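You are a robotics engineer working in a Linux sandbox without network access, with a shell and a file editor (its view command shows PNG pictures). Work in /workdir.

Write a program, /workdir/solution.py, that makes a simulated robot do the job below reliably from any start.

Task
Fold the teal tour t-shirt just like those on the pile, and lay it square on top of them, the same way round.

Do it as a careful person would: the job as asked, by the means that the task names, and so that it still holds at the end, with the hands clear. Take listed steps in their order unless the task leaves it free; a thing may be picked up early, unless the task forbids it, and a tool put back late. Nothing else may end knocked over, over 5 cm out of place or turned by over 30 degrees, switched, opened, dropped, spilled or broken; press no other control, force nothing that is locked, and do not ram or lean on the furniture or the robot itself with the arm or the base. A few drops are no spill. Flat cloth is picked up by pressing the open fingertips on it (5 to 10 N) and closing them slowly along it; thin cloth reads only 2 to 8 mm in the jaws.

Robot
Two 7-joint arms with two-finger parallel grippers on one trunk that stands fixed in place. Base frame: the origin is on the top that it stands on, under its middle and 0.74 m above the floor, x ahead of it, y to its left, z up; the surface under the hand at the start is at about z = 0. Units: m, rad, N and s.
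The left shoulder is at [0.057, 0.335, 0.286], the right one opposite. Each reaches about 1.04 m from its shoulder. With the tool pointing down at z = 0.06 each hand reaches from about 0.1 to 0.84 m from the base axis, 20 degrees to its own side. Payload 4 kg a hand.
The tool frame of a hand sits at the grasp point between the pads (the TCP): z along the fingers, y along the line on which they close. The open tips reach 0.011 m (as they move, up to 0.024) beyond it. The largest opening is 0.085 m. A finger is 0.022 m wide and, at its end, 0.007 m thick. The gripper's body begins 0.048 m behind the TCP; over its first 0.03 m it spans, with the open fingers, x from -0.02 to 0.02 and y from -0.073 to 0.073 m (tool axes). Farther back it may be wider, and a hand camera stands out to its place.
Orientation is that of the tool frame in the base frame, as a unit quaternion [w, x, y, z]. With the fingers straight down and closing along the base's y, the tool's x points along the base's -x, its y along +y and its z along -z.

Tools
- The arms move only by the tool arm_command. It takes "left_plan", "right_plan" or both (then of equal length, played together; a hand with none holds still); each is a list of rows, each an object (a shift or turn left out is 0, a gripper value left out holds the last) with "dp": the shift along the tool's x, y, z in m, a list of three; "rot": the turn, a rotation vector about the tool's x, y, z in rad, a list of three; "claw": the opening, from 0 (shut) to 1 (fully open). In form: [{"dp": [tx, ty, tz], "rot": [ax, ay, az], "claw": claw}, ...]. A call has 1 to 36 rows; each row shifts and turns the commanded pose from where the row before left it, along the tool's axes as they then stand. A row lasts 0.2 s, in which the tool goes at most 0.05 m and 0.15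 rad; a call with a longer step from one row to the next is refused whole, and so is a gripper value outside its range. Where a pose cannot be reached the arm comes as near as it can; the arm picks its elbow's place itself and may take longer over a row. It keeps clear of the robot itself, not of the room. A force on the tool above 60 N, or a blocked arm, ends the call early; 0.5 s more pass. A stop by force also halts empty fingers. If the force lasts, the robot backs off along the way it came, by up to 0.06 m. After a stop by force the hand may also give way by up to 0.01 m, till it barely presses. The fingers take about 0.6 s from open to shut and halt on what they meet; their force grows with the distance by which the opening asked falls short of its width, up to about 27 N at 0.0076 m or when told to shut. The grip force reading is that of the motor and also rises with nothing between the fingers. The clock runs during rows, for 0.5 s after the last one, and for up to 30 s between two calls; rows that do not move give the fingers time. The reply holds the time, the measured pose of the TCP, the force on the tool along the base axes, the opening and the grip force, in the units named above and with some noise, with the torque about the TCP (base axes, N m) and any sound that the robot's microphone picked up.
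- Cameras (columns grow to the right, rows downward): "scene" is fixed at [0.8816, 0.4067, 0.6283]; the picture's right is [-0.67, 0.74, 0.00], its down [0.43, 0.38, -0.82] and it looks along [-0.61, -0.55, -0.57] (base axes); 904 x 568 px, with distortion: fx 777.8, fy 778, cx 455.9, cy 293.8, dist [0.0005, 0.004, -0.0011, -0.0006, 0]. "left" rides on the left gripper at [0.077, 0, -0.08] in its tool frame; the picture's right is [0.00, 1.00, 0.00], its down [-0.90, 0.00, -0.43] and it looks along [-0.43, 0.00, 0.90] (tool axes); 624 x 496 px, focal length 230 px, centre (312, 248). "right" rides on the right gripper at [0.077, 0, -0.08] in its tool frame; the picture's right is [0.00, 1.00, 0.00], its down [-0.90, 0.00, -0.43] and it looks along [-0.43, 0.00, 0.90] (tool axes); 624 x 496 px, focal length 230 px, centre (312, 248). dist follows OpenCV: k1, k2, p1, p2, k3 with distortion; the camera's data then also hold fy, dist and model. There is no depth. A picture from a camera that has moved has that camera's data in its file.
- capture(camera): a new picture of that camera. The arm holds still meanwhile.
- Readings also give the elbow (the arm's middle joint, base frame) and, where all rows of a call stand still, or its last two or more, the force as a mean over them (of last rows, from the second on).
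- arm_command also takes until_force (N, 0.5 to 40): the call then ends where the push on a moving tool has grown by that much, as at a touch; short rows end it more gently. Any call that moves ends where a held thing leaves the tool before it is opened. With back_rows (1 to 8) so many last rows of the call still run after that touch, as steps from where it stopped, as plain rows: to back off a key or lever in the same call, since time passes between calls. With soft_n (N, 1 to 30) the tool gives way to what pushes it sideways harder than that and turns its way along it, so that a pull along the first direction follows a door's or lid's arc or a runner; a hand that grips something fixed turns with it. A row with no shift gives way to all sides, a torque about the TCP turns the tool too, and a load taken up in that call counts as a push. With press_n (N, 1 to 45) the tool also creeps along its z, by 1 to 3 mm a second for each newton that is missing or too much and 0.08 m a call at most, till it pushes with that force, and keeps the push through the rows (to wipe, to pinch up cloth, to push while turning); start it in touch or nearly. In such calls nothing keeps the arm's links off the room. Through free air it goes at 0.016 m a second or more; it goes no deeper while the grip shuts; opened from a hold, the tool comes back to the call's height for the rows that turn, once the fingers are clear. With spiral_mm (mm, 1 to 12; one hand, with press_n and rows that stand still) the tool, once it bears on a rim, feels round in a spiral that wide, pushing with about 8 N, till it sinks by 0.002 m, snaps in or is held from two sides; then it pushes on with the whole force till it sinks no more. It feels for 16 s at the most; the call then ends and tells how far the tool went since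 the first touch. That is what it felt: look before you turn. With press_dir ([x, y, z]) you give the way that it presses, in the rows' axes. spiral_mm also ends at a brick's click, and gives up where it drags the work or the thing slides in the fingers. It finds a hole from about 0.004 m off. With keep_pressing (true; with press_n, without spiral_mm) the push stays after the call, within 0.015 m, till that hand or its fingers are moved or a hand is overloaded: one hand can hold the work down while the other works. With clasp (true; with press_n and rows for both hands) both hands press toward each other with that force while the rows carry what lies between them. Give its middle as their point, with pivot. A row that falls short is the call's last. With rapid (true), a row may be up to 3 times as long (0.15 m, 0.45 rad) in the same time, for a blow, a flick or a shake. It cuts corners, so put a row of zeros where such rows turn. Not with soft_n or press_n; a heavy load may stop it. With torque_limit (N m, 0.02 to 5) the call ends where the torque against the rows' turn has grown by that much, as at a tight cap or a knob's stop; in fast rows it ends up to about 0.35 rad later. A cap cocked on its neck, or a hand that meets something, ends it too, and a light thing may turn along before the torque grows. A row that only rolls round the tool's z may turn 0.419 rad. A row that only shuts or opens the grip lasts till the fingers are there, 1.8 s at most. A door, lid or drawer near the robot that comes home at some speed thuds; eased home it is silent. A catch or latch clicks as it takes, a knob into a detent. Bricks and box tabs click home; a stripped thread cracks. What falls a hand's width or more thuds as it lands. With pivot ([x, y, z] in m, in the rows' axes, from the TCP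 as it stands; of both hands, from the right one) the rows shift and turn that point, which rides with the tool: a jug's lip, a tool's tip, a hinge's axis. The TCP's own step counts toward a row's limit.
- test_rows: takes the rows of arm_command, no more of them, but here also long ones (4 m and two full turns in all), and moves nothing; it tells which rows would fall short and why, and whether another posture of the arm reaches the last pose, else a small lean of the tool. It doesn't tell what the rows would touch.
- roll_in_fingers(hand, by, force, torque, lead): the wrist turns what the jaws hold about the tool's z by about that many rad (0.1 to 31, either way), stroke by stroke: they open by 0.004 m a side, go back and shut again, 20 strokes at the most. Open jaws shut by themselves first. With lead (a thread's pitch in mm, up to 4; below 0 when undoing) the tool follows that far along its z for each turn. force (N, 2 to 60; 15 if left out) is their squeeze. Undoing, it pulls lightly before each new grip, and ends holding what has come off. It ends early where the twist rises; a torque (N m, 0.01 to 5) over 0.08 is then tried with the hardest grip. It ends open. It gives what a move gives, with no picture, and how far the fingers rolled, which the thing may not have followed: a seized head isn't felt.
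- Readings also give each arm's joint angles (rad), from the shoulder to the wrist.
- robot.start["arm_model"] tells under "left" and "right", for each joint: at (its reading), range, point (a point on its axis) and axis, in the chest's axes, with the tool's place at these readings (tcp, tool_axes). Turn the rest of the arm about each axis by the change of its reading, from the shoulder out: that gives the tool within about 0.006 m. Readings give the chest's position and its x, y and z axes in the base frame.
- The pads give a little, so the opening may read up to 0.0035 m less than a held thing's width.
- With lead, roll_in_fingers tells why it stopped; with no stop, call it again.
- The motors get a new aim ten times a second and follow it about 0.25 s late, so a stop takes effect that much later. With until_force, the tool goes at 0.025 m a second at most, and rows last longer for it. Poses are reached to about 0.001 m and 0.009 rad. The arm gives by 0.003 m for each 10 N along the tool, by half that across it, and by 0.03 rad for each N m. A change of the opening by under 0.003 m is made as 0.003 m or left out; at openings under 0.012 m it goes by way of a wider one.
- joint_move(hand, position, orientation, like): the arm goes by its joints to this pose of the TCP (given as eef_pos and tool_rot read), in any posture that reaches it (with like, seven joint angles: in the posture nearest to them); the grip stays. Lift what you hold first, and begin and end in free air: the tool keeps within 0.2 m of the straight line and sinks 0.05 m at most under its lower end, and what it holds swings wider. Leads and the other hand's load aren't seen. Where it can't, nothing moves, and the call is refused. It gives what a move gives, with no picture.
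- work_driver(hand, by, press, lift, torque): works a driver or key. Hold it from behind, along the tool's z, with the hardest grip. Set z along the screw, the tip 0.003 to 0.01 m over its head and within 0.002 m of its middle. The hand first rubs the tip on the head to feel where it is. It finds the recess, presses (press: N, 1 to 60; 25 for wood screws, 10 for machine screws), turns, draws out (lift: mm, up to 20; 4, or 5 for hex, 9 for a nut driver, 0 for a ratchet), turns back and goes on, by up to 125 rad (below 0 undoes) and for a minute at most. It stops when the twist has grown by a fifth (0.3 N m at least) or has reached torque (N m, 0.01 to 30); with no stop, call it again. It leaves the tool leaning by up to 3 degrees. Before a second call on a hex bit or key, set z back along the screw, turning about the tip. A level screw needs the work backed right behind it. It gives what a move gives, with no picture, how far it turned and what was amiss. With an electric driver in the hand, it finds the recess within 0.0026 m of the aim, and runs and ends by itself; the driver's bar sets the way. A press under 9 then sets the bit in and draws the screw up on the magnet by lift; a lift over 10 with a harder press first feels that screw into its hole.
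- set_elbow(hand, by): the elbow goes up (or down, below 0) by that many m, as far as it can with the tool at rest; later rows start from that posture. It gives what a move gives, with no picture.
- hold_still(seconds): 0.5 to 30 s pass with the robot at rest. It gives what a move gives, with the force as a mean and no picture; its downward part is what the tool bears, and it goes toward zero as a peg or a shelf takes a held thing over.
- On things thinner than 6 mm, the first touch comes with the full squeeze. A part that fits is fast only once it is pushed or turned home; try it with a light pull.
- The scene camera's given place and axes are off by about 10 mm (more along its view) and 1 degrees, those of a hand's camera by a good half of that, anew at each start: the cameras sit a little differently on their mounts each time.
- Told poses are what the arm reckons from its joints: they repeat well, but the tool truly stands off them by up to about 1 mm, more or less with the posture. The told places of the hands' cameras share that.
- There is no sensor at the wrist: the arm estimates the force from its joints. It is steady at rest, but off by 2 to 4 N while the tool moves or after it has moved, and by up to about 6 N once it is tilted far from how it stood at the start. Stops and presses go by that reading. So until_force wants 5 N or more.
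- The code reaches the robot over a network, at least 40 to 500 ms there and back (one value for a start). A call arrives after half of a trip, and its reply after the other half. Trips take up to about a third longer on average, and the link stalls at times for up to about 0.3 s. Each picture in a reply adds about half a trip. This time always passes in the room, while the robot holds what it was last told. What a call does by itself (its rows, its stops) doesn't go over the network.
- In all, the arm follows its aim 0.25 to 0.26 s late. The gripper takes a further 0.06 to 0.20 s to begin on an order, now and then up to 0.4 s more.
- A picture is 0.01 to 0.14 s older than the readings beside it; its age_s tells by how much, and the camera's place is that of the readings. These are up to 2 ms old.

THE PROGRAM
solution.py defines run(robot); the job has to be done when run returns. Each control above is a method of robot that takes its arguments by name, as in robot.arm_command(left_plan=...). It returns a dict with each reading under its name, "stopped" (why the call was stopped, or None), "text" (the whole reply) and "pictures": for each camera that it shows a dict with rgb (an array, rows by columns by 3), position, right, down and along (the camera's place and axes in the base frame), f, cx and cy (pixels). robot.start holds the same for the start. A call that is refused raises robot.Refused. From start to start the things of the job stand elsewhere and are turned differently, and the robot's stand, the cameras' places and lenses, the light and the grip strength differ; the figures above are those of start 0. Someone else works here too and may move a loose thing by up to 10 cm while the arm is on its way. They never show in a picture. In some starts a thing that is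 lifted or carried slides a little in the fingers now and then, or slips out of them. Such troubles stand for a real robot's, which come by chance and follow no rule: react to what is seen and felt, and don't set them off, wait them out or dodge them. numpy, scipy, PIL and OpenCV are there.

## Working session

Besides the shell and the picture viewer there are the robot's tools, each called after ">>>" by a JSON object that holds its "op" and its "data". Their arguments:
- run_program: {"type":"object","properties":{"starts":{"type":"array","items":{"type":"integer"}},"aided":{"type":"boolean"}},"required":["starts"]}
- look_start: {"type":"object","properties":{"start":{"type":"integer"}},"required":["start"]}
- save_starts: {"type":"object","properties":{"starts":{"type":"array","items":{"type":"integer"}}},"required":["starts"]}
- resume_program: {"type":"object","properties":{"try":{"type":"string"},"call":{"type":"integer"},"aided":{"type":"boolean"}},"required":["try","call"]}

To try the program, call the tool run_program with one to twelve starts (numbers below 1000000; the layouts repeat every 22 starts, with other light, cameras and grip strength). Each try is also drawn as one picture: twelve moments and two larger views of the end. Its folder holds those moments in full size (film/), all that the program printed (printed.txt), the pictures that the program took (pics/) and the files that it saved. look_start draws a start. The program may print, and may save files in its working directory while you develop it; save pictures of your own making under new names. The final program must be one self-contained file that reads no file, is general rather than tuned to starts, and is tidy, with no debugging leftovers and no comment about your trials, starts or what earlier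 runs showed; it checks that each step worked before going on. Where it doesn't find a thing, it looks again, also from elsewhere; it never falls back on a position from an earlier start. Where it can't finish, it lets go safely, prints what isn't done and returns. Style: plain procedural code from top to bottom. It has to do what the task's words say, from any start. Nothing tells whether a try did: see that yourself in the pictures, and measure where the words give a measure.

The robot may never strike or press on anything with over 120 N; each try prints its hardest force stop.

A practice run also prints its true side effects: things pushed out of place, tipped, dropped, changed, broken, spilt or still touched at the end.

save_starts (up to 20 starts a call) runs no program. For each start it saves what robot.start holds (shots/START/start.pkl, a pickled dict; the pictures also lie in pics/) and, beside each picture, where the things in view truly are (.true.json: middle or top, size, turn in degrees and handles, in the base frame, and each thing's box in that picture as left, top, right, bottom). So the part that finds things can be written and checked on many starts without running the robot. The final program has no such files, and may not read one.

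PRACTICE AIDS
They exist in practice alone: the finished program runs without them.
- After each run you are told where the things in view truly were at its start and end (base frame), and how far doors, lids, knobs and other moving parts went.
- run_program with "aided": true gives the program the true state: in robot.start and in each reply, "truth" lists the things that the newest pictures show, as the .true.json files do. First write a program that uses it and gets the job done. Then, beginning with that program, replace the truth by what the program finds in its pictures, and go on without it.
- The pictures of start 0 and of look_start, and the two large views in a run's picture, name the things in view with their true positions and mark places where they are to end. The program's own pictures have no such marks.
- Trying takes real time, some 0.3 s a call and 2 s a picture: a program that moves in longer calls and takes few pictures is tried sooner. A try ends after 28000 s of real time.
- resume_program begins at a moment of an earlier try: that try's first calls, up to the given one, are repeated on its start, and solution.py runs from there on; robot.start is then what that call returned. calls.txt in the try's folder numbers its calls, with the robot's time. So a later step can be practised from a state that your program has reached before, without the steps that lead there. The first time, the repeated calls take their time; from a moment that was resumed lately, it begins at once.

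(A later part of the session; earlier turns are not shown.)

View /workdir/pics/t0.png

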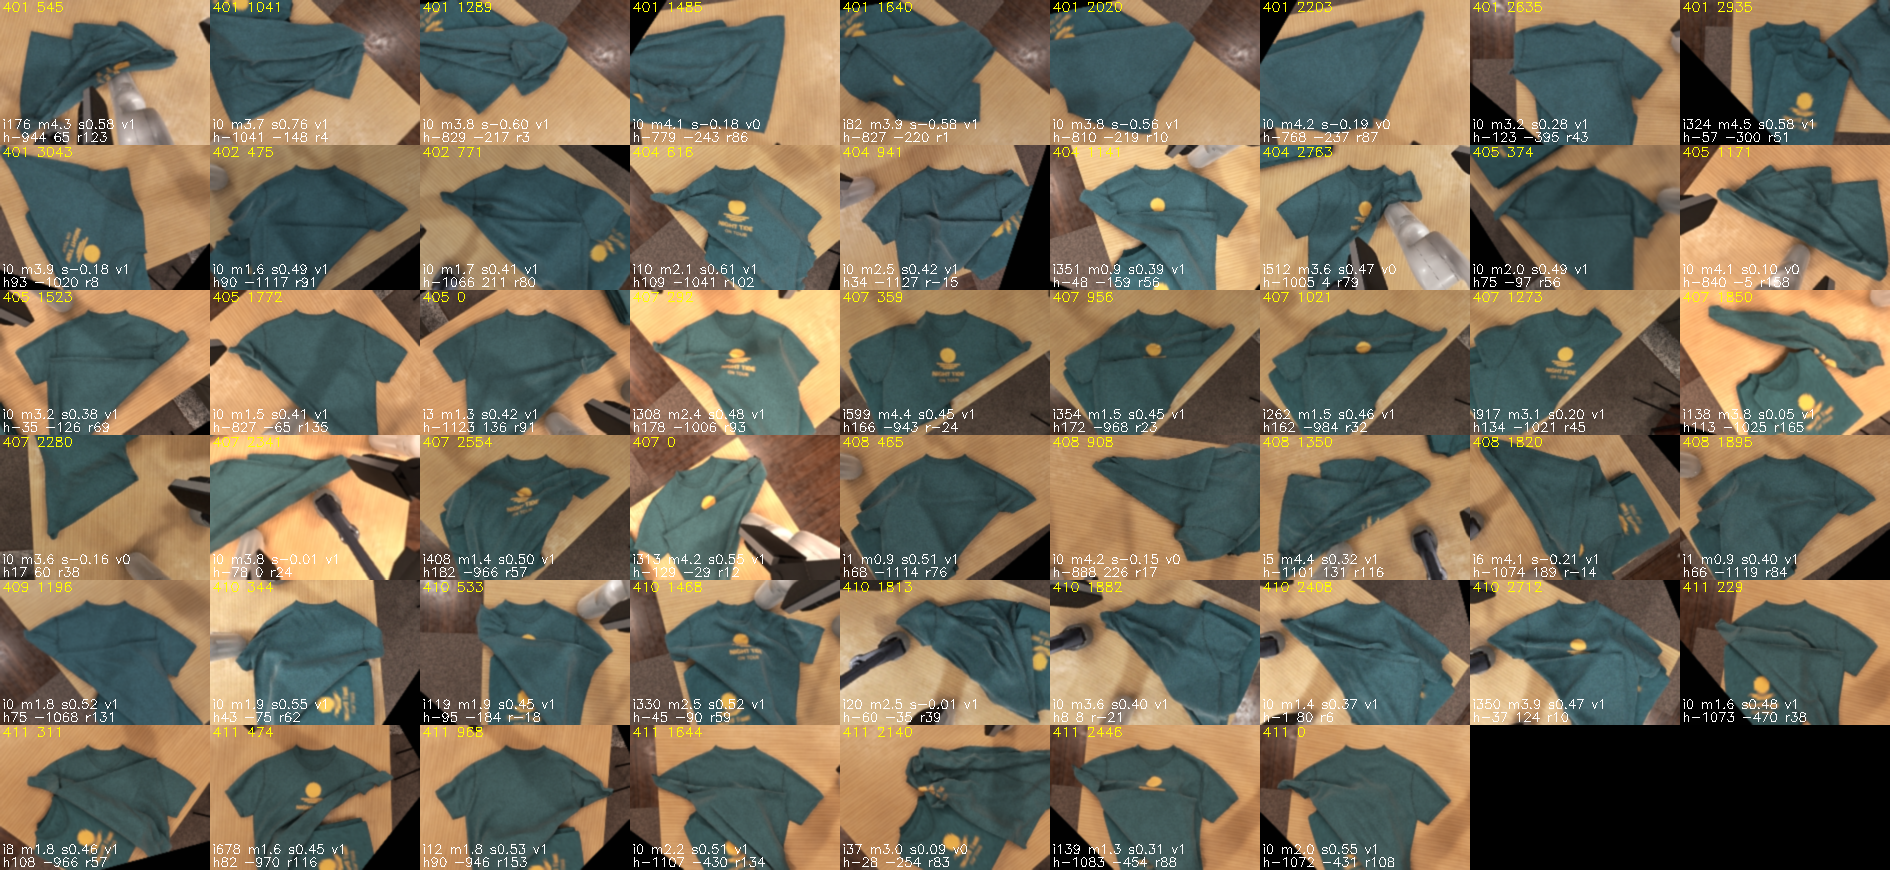

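View /workdir/pics/t1.png

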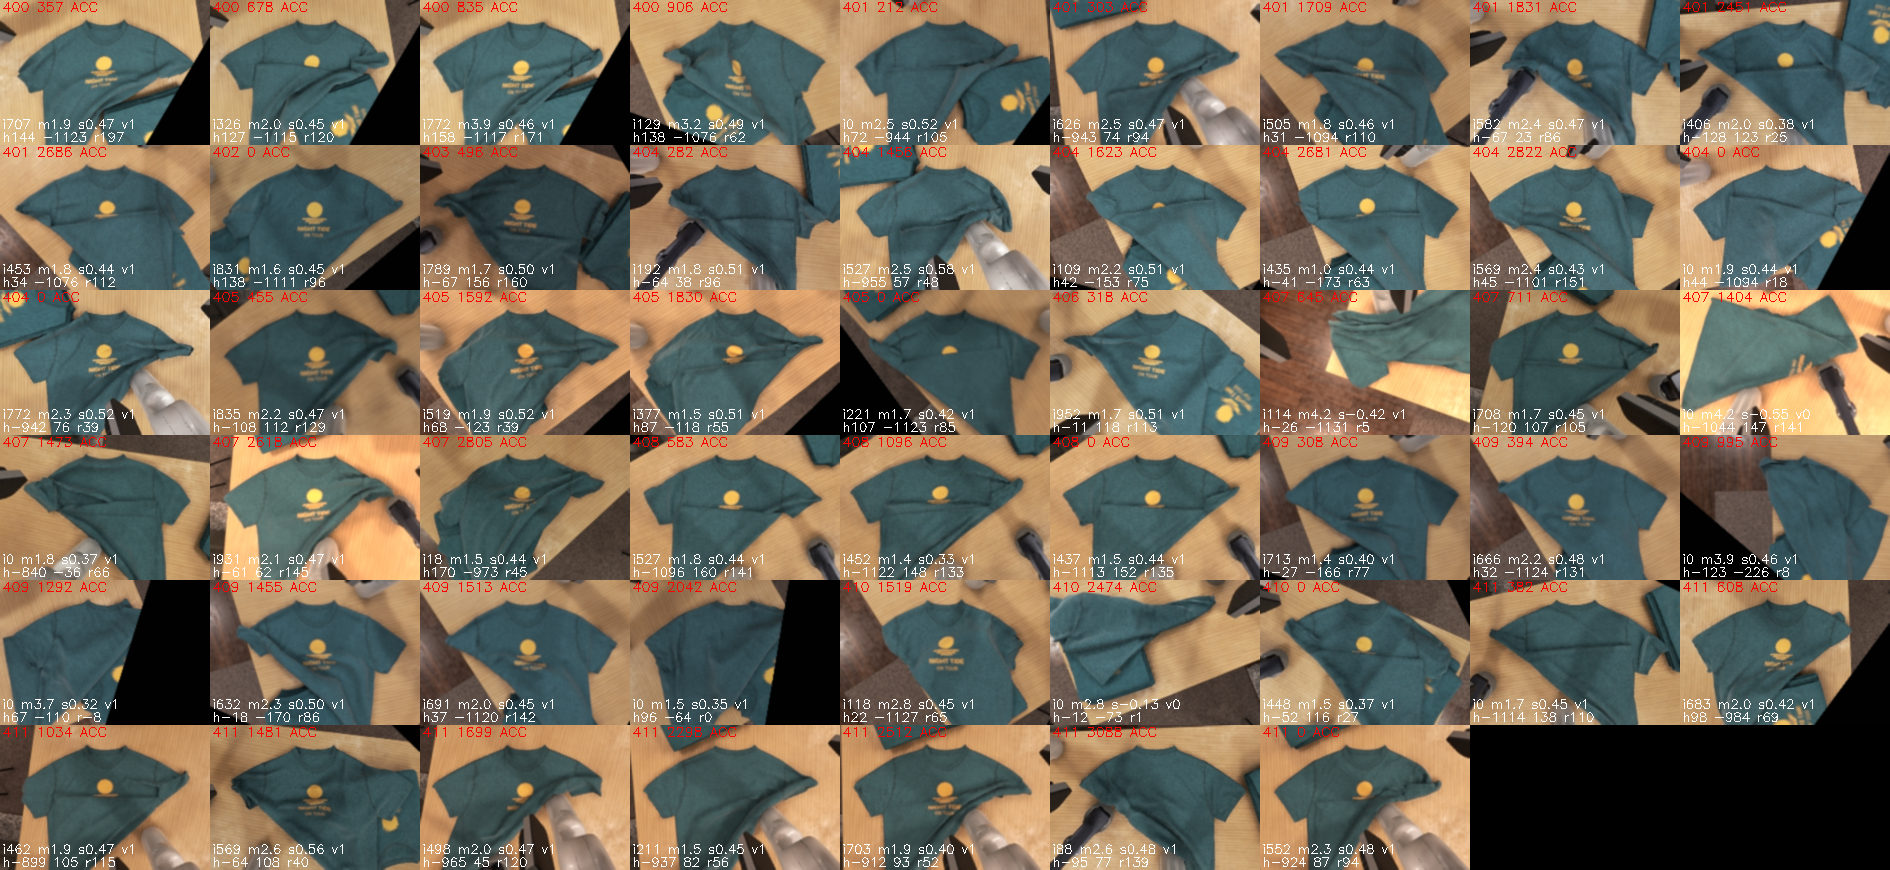

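```bash
cd /workdir; ls; ls runs | tail -30; wc -l src/*.py
```

```text
__pycache__
dev
old
pics
runs
shots
solution.py
src
start0
022_start329
022_start37
022_start39
022_start4
022_start43
022_start7
023_start109
023_start15
023_start17
023_start20
023_start21
023_start329
023_start37
023_start42
023_start43
023_start65
023_start86
023_start87
024_start400
024_start401
024_start402
024_start403
024_start404
024_start405
024_start406
024_start407
024_start408
024_start409
024_start410
024_start411
  114 src/a_base.py
  237 src/b_move.py
  274 src/c_see.py
  132 src/d_plan.py
  409 src/e_steps.py
 1166 total
```

```bash
cd /workdir; cat src/e_steps.py
```

```text
# ---------------------------------------------------------------- looking about

def view_from(hand, p, z):
    """Look down on p with this hand's camera."""
    out = p - BASE[hand]
    travel({hand: goal(hand, np.r_[BASE[hand] + np.clip(norm(out) - 0.1, 0.27, 0.8) * unit(out), z], 0, lean=0.3)})
    return capture(hand)


def over_pile():
    hand = max(HANDS, key=lambda h: SIDE[h] * place(S["pile"], 0, SUN_V)[1] - 0.2 * SIDE[h])
    travel({OTHER[hand]: parked(OTHER[hand])})
    return view_from(hand, place(S["pile"], 0, SUN_V), 0.45)


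def measure_pile(views=()):
    """Look at the pile from straight above; with further views, find its height too."""
    for _ in range(3):
        above, before = over_pile(), S["pile"]
        found = find_pile(above, before)
        if found and views:
            S["pile"] = found[0]
            S["top"] = pile_height(above, views)
            found = find_pile(above, before)
        if found:
            S["pile"] = found[0]
            if views:
                S["width"], S["length"] = found[1:]
            if norm(found[0][0] - before[0]) < 0.04:
                break
    if views and not found:
        raise Mishap("the pile can't be made out")
    if "planned" not in S or norm(S["planned"] - S["pile"][0]) > 0.015:
        S.update(planned=S["pile"][0], hang={h: hang_site(h) for h in HANDS}, halve={side: halve_site(side) for side in SIDES})
        S["spread"] = {(h, side): spread_site(h, side) for h in HANDS for side in SIDES}


def survey():
    """Calibrate the cameras; find the table and the pile."""
    views = []
    for x, y, z, yaw, lean in ((0.45, 0.22, 0.38, 1.5, 0.1), (0.5, 0.17, 0.3, -0.9, 0.2), (0.38, 0.45, 0.5, -0.5, 0.45),
                               (0.42, 0.2, 0.52, 0, 0.2), (0.3, 0.24, 0.6, 0, 0.45)):
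        places = {h: np.array([x, SIDE[h] * y - 0.05, z]) for h in HANDS}
        travel({h: goal(h, p, -SIDE[h] * yaw - azimuth(h, p), lean=lean) for h, p in places.items()})
        views += [capture(h) for h in HANDS]
    S["mounts"] = calibrate(views)
    S["table"] = find_table(views[-4:])
    S["inside"] = on_table(GRID)
    found = next(filter(None, (find_pile(view) for view in views[::-1])), None)
    if not found:
        raise Mishap("the pile is not in sight")
    S["pile"], S["width"], S["length"] = found
    measure_pile(views)
    shirt = find_shirt(views[-2:], 0.01)
    S["shirt"] = shirt["points"].mean(0) if shirt else place(S["hang"]["right"][0], 0, 0.2)


def look(z=0.006):
    """Look at the shirt with both cameras, from over the place where it was last seen or laid."""
    middle = np.clip(S["shirt"], [0.38, -0.35], [0.6, 0.2])
    places = {h: np.r_[middle + [-0.08, SIDE[h] * 0.2], 0.5] for h in HANDS}
    travel({h: goal(h, p, -azimuth(h, p), lean=0.25) for h, p in places.items()})
    views = [capture(h) for h in HANDS]
    wood = materials(from_above(views[1], S["top"]), S["inside"] > 0.03)[1]
    if (wood & (off_pile(GRID) < -0.015)).sum() * RES ** 2 > 0.002:
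        measure_pile()
    shirt = find_shirt(views, z)
    if shirt:
        S["shirt"] = shirt["points"].mean(0)
    return shirt


# ---------------------------------------------------------------- spreading the shirt

def ease_at(hand, p):
    """0 where this hand can pinch well, less where it is hard."""
    return (8 * np.minimum(reach(hand, p, 0.16, 0.9), 0) + 0.2 * np.minimum(reach(hand, p), 0)
            + 3 * np.minimum(off_pile(p) - 0.03, 0) + 3 * np.minimum(on_table(p) - 0.01, 0))


def take(hand, shirt, corner):
    """Pinch the shirt just inside a corner of its outline."""
    inward = unit(shirt["points"][norm(shirt["points"] - corner) < 0.06].mean(0) - corner)
    pinch({hand: grip_pose(hand, np.r_[corner + 0.02 * inward, 0], perp(inward))}, 0.045)


def pick_up():
    """Pinch the shirt, however it lies, where it sticks out most. Gives the hand that holds it."""
    shirt = look(0.01)
    if not shirt:
        S["shirt"] = place(S["pile"], 0, SUN_V)
        shirt = look(0.01)
    if shirt:
        outline = shirt["outline"]
        tried = sum(0.1 * (norm(outline - p) < 0.04) for p in S["tried"])
        scores = {h: norm(outline - S["shirt"]) + ease_at(h, outline) - tried + 4 * S["spread"][h, 1][1] for h in HANDS}
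        hand = max(HANDS, key=lambda h: scores[h].max())
        corner = outline[scores[hand].argmax()]
        if off_pile(corner) > 0.03 and off_pile(outline).max() > 0.09:
            S["tried"].append(corner)
            travel({OTHER[hand]: parked(OTHER[hand])})
            take(hand, shirt, corner)
            return hand
    spot = min((place(S["pile"], u, v) for u, v in ((0, 0.04), (0.04, 0.15), (-0.04, 0.23))),      # it lies on the pile
               key=lambda p: sum(norm(p - before) < 0.03 for before in S["tried"]))
    hand = min(HANDS, key=lambda h: norm(spot - BASE[h]))
    S["tried"].append(spot)
    travel({OTHER[hand]: parked(OTHER[hand])})
    pinch({hand: grip_pose(hand, np.r_[spot, S["top"] + 0.006], perp(S["pile"][1]))}, 0.045)
    return hand


def put_down(hand):
    """Lower what this hand holds onto a free part of the table, and let go."""
    other, site = OTHER[hand], S["hang"][hand][0]
    move([{other: shifted(other, [0, 0, 0.05], JAW)}, {}, {other: parked(other)}])
    move([{hand: goal(hand, np.r_[p, z], twist_of(hand))} for p, z in
          ((tip(hand)[:2], 0.6), (place(site, 0, 0.15), 0.6), (place(site, 0, 0.25), 0.1))], 0.06)
    open_hands()


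def hang(hand, low):
    """Let the shirt hang from this hand, lay its lowest end on the table and take that with the other hand."""
    other, site = OTHER[hand], S["hang"][hand][0]
    if norm(tip(other) - parked(other)[0]) > 0.05:
        rise = [0, 0, max(0.005, 0.2 - tip(other)[2])]
        move([{other: shifted(other, [0, 0, 0.002], JAW)}, {}, {other: shifted(other, rise)}, {other: parked(other)}])
    back = next((v for v in np.arange(-0.26, -0.06, 0.02) if on_table(place(site, 0, v)) > INLAND), -0.06)
    start, end = [np.array([azimuth(hand, p), norm(p[:2] - BASE[hand]), max(0.4, p[2]), twist])
                  for p, twist in ((tip(hand), twist_of(hand)), (np.r_[place(site, 0, back), 0.8], 0))]
    way = [start + (end - start) * [s, s, min(1, 1.8 * s), s] for s in np.r_[0, eased(15)]]
    move([{hand: goal(hand, np.r_[BASE[hand] + min(r, 0.88) * heading(a), z], twist)} for a, r, z, twist in way], 0.1)
    move([{hand: goal(hand, np.r_[place(site, 0, v), z], 0)} for v, z in np.linspace([back + 0.06, 0.76], [0.44, low], 3)], 0.055)
    S["shirt"] = place(site, 0, 0.2)
    if not holding(hand):
        raise Mishap("the cloth slipped out of the fingers")
    shirt = find_shirt([view_from(other, place(site, 0, 0.04), 0.36)], 0.005)
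    if shirt:
        outline = shirt["outline"]
        far = norm(outline - tip(hand)[:2]) * (within(site, outline)[1] < 0.36)
        best = (far + 0.15 * ease_at(other, outline)).argmax()
        if far[best] > 0.2:
            return take(other, shirt, outline[best])
    put_down(hand)
    raise Mishap("the shirt does not hang down to the table")


def lay_between(hand, sleeve):
    """Stretch the shirt between the two held corners and lay it down. Gives the site."""
    site = S["spread"][hand, sleeve][0]
    end = np.r_[site[0], 0, np.pi / 2 + wrap(angle(-sleeve * SIDE[hand] * site[1])), min(max(line()[4], 0.56), 0.66)]
    move([{h: goal(h, np.r_[tip(h)[:2], 0.42], twist_of(h)) for h in HANDS}], 0.07)
    glide(end + np.r_[0.25 * site[1], 0.55, 0, 0])
    move([{h: shifted(h, np.r_[SIDE[h] * (0.735 - end[4]) / 2 * heading(end[3]), 0]) for h in HANDS}], 0.02, until_force=6)
    end[4] = line()[4] - 0.008 * bool(S["reply"]["stopped"])
    lay(end, site[1], [(0.46, 0.44), (0.4, 0.39), (0.07, 0.085), (-0.01, S["top"] + 0.016)])
    let_go(HANDS, -0.03 * site[1])
    S["shirt"] = place(site, 0, 0.2)
    return site


def shoulders(collar, out=HOLD_U, depth=0.016):
    """For each side, where to pinch the shoulder and the way in from its edge."""
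    frame, run, found = (collar[:2], heading(collar[2])), (out - COLLAR_U) / np.cos(SHOULDER_SLOPE), {}
    for side, slope in ((1, collar[3]), (-1, collar[4])):
        inward = frame[1] * np.cos(slope) - side * perp(frame[1]) * np.sin(slope)
        edge = place(frame, side * (COLLAR_U * collar[5] + run * np.cos(slope)), run * np.sin(slope))
        found[side] = edge + depth * inward, inward
    return found


def sleeves_out(shirt, collar):
    """Whether no sleeve is folded back over or under its shoulder, as far as can be seen."""
    return all(norm(shirt["points"] - p).min() < 0.015 or room(p) < 0.03 for p, _ in shoulders(collar, 0.28, 0.025).values())


def hold_margin(spots, side):
    """Below 0 by as much as the shoulders are too hard to take, the one at this side of u with the left hand."""
    return min(0, both(spots[side][0], spots[-side][0], 0.14, 0.8) + 0.015, *(room(p) - 0.02 for p, _ in spots.values()))


def corner_at(shirt, scores):
    """The sharp corner of the shirt's outline that scores best, and its score."""
    outline, disc = shirt["outline"], np.hypot(*np.mgrid[-26:27, -26:27]) <= 26
    covered = field(cv2.filter2D((shirt["mask"] | shirt["hidden"]).astype(np.float32), -1, disc / disc.sum()))(outline)
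    scores = scores - 6 * np.maximum(covered - 0.29, 0) + 3 * np.minimum(room(outline) - 0.02, 0)
    return outline[(covered + (norm(outline - outline[scores.argmax()]) > 0.03)).argmin()], scores.max()


def spread():
    """Lay the shirt face up so that both shoulders lie open. Gives them, and the side of u that the left hand gets."""
    hand = next((h for h in HANDS[::-1] if holding(h)), None)
    if not hand:
        open_hands()
        hand = pick_up()
    hang(hand, 0.34)
    hang(OTHER[hand], 0.44)
    sleeve = 1
    for attempt in range(4):
        site = lay_between(hand, sleeve)
        shirt = look()
        if not shirt:
            break
        outline, (misfit, collar) = shirt["outline"], find_collar(shirt)
        face = 1 if max(ink.sum() for ink in shirt["inks"]) > 15 else -1
        if misfit < 0.0034 and min(collar[3:5]) > 0.25:
            frame, spots = (collar[:2], heading(collar[2])), shoulders(collar)
            tips = {side * face: corner_at(shirt, -norm(outline - place(frame, side * 0.35, 0.15))) for side in SIDES}
            margins = {s: hold_margin(spots, s) + min(0, side_margin(s) + 0.008) for s in SIDES}
            side = max(SIDES, key=lambda s: (margins[s], S["halve"][s][1]))
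            if face > 0 and sleeves_out(shirt, collar):
                if margins[side] > -0.005 - 0.003 * min(len(S["awkward"]), 5):
                    return spots, side
                S["awkward"].append((hand, sleeve))
        else:
            along, out = within(site, outline)
            corner, score = corner_at(shirt, out + 0.5 * sleeve * along - (out < 0.08))
            tips = {face * (-sleeve if sleeve * within(site, corner)[0] > -0.05 else sleeve): (corner, score)}
        hand, sleeve = max(((h, side) for h in HANDS for side in tips),
                           key=lambda k: (ease_at(k[0], tips[k[1]][0]) + tips[k[1]][1] + 3 * min(S["spread"][k][1], 0.03)
                                          - 0.08 * S["awkward"].count(k)))
        if attempt < 3:
            travel({OTHER[hand]: parked(OTHER[hand])})
            take(hand, shirt, tips[sleeve][0])
            hang(hand, 0.44)
    raise Mishap("the collar does not come to lie open")


# ---------------------------------------------------------------- folding

def lift_line(spots, end, toward, z, opening, least):
    """Pinch at each hand's (place, closing direction) and peel the cloth off the table."""
    later = wrap(end[3] - angle(spots["left"][0] - spots["right"][0]))
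    ends = {h: end[:2] + SIDE[h] * end[4] / 2 * heading(end[3]) for h in HANDS}
    pinch({h: grip_pose(h, np.r_[spot, 0], closing, later - azimuth(h, ends[h]) + azimuth(h, spot), spots[OTHER[h]][0])
           for h, (spot, closing) in spots.items()}, opening, least)
    glide(np.r_[inland(line()[:2] + toward), z, line()[3], end[4]])


def halve(spots, side):
    """Lay the shirt down by its shoulders with the hem folded under. Gives its frame and length."""
    wanted = S["length"] - 0.003
    for _ in range(2):
        site = S["halve"][side][0]
        end = np.r_[place(site, 0, HOLD_V), 0, np.pi / 2 + wrap(angle(side * site[1])), 2 * HOLD_U - 0.01]
        lift_line({h: spots[side * SIDE[h]] for h in HANDS}, end, 0.2 * unit(spots[1][1] + spots[-1][1]), 0.68, 0.04, 0.0018)
        lay(end, site[1], halve_track(wanted + S["longer"]), SKEW * perp(site[1]))
        let_go(HANDS, -0.02 * site[1])
        S["shirt"] = place(site, 0, SUN_V)
        measure_pile()
        frame, length, spots = halved_frame(look(0.012))
        if abs(length - wanted) < 0.06:
            S["longer"] += 0.3 * (wanted - length)
        if abs(length - wanted) < HALVE_TOLERANCE:
            return frame, length
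        if length < wanted or hold_margin(spots, side) < 0:     # if too long, the shoulders lie clear of the hem below
            break
    raise Mishap("the fold across is not in its place")


def halve_track(length):
    hanging, fold = SHIRT_LENGTH - HOLD_V, length - HOLD_V
    hem = 2 * fold + LOOP - hanging
    return [(hem - 0.12, hanging + 0.01), (hem + 0.2, hanging - 0.1), (fold + 0.04, hanging - fold + hem - 0.02),
            (0.01, 0.024), (0, 0.012)]


def halved_frame(shirt):
    """Frame (square to the fold, from the middle of the collar), length and shoulders of the halved shirt."""
    frame = shirt and print_frame(shirt)
    if not frame:
        raise Mishap("the print does not lie on top")
    misfit, collar = find_collar(shirt, frame)
    across, (u, v) = np.linspace(-0.14, 0.14, 15), within(frame, shirt["points"])
    slant, length = np.polyfit(across, [v[abs(u - at) < 0.01].max(initial=0) for at in across], 1)
    if misfit > COLLAR_TOLERANCE or min(collar[3:5]) < 0.12 or abs(slant) > 0.13:
        raise Mishap("the collar does not lie open, or the fold across is not straight")
    down = heading(angle(frame[1]) - np.arctan(slant))
    return (collar[:2], down), (place(frame, 0, length) - collar[:2]) @ down, shoulders(collar)


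def slide_pile(middle, down):
    """Push the pile sideways till its middle is there and it points that way. The right hand's fingertips are
    kept a little apart and just over the table, so that both bear on the bottom shirt."""
    pile, start = S["pile"], place(S["pile"], 0, S["length"] / 2)
    side = np.sign((middle - start) @ perp(pile[1]))

    def at(share, back=0.0, up=0.0):
        along = unit(pile[1] + share * (down - pile[1]))
        way = side * perp(along)
        p = start + share * (middle - start) + 0.008 * along - (S["width"] / 2 + 0.018 + back) * way
        out = unit(p - BASE["right"])
        z = turn(np.r_[0.3 * (way @ perp(out)) * out, 0]) @ aim("right", np.r_[p, 0], 0, 0.3 * (way @ out))[:, 2]
        x = unit(np.cross(np.r_[perp(way), 0], z))
        y = np.cross(z, x)
        return np.r_[p, up + 0.0007 + 0.02 * abs(y[2]) + 0.011 * abs(x[2])], np.c_[x, y, z], 0.033

    def clear(share):
        return 0.03 + 0.1 * max(0, -side * at(share, 0.05)[1][:2, 2] @ perp(pile[1]))

    travel({"left": parked("left"), "right": at(0, clear(0), S["top"] + 0.12)})
    move([{"right": at(0, clear(0), up)} for up in (S["top"] + 0.12, S["top"], 0)], 0.025)
    move([{"right": at(share)} for share in np.linspace(0, 1, 8)] + [{}], 0.015)
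    S["pile"] = (middle - S["length"] / 2 * down, down)
    move([{"right": at(1, clear(1), up)} for up in (0.002, S["top"] + 0.12)], 0.03)
    open_hands()


def push_back():
    """Push the pile back to where it was fetched from."""
    for _ in range(2):
        slide_pile(*S["home"])
        off = min((within(S["pile"], place(f, 0, SUN_V))[0] for f in on_pile(over_pile())[1]), key=abs, default=0)
        if abs(off) < 0.04:
            return
        S["pile"] = (place(S["pile"], off, 0), S["pile"][1])
    raise Mishap("the pile is not back in its place")


def stack(frame, length):
    """Lift the halved shirt along one side's fold line and lay it on the pile with both sides folded under."""
    if shortfall():
        S.setdefault("home", (place(S["pile"], 0, S["length"] / 2), S["pile"][1]))
        slide_pile(place(S["pile"], shortfall(), S["length"] / 2), heading(angle(S["pile"][1]) + 0.08))
        measure_pile()
    half, pile = S["width"] / 2, S["pile"]
    held = {"left": length - 0.018, "right": max(0.07, 2 * length + LOOP - SHIRT_LENGTH + HEM_BITE)}
    middle = (held["left"] + held["right"] + S["length"] - length) / 2
    end = np.r_[place(pile, half - 0.016, middle), S["top"], np.pi / 2 + wrap(angle(pile[1]) - np.pi / 2),
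                held["left"] - held["right"]]
    lift_line({h: (place(frame, half, held[h]), perp(frame[1])) for h in HANDS}, end, -0.25 * perp(frame[1]), 0.58, WIDE_PINCH, 0.0048)
    lean = -aim("left", np.r_[place(pile, -half, length), S["top"] + 0.2], 0)[:2, 2] @ perp(pile[1])
    share = np.clip((lean - 0.5) / 0.4, 0, 1)       # cloth hangs off a leaning tool beyond its tips
    lay(end, -perp(pile[1]), stack_track(), share * (0.065 * perp(pile[1]) - 0.05 * pile[1]), 0.11 * share)
    let_go(HANDS, 0.02 * perp(pile[1]))
    S.update(shirt=place(pile, 0, SUN_V), tried=[], stacked=S["stacked"] + 1)


def stack_track(lead=0.1):
    hanging, fold = S["width"] / 2 + 0.216, S["width"] + 0.01
    first = 2 * fold + 0.012 - hanging
    return [(first - lead - 0.01, hanging + lead + 0.01), (fold + 0.015, hanging - fold - 0.015 + first), (0.01, 0.032), (0, 0.02)]


def pat():
    """Press the folds flat, lightly, with the right hand's half open fingers."""
    spots = [goal("right", np.r_[place(S["pile"], side * 0.1, v), S["top"] + 0.024], 0, 0.05)
             for side in SIDES for v in (0.07, 0.2, 0.32)[::side]]
    travel({"left": parked("left"), "right": goal("right", spots[0][0] + [0, 0, 0.12], 0)})
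    for p, axes, opening in spots:
        move([{"right": (p + [0, 0, up], axes, opening)} for up in (0.065, 0.03, 0, 0, 0.03, 0.065)], 0.04)
    move([{"right": shifted("right", [0, 0, 0.05], JAW)}], 0.04)


def check():
    """See that the shirt lies square and smooth on the pile. With each fold that is redone, a little more may pass."""
    view, pile, slack = over_pile(), S["pile"], 0.002 * min(S["stacked"] - 1, 3)
    mask, prints = on_pile(view)
    if not any((abs(np.array(within(pile, f[0]))) < [0.02 + slack, 0.028]).all() and f[1] @ pile[1] > np.cos(0.12 + 5 * slack)
               for f in prints):
        raise Mishap("the shirt does not lie square on the pile, with its collar in the middle")
    u, v = within(pile, contour(ndi.binary_opening(mask, iterations=2)))
    rows, columns = np.linspace(0.06, S["length"] - 0.02, 15), np.linspace(-0.12, 0.12, 15)
    beyond = np.array([[np.max(side * u[abs(v - at) < 0.009], initial=0) - S["width"] / 2 for at in rows] for side in SIDES]
                      + [[np.max(v[abs(u - at) < 0.005], initial=0) - S["length"] for at in columns],
                         [np.max((top_edge(u) - v)[abs(u - at) < 0.005], initial=-1) for at in columns]])
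    edges = np.median(beyond, 1)
    oversize = edges.reshape(2, 2).sum(1) - 0.005
    if max(abs(edges).max(), abs(oversize).max()) > 0.018 + slack:
        raise Mishap("the shirt does not match the pile in size and edges")
    if beyond.max() > 0.024 + slack or (beyond.max(1) - edges).max() > 0.0135 + slack / 4:
        raise Mishap("cloth sticks out of the folded shirt")
    if creases(view) > CREASE_TOLERANCE * (1 + 300 * slack):
        raise Mishap("the folded shirt is not smooth")


def withdraw():
    """Put down what is still held, push the pile back if it was fetched, and take the hands away."""
    for hand in HANDS:
        if holding(hand):
            put_down(hand)
    open_hands()
    if "home" in S:
        push_back()
    travel({h: parked(h) for h in HANDS})


def run(robot):
    S.clear()
    S.update(robot=robot, reply=robot.start, top=0.05, longer=0.017, stacked=0, tried=[], awkward=[])
    problem = None
    for _ in range(ATTEMPTS):
        try:
            if "shirt" not in S:
                survey()
            stack(*halve(*spread()))
            pat()
            check()
            problem = None
        except (Mishap, robot.Refused) as mishap:
            problem = mishap
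        if not problem or S["reply"]["time"] - robot.start["time"] > TIME_LIMIT:
            break
        print(f"Starting over at {S['reply']['time']:.0f} s: {problem}")
    try:
        withdraw()
    except (Mishap, robot.Refused) as mishap:
        print("Clearing up is not done:", mishap)
    print(f"The shirt is not folded neatly on the pile: {problem}" if problem else "The shirt lies folded on the pile.")
```

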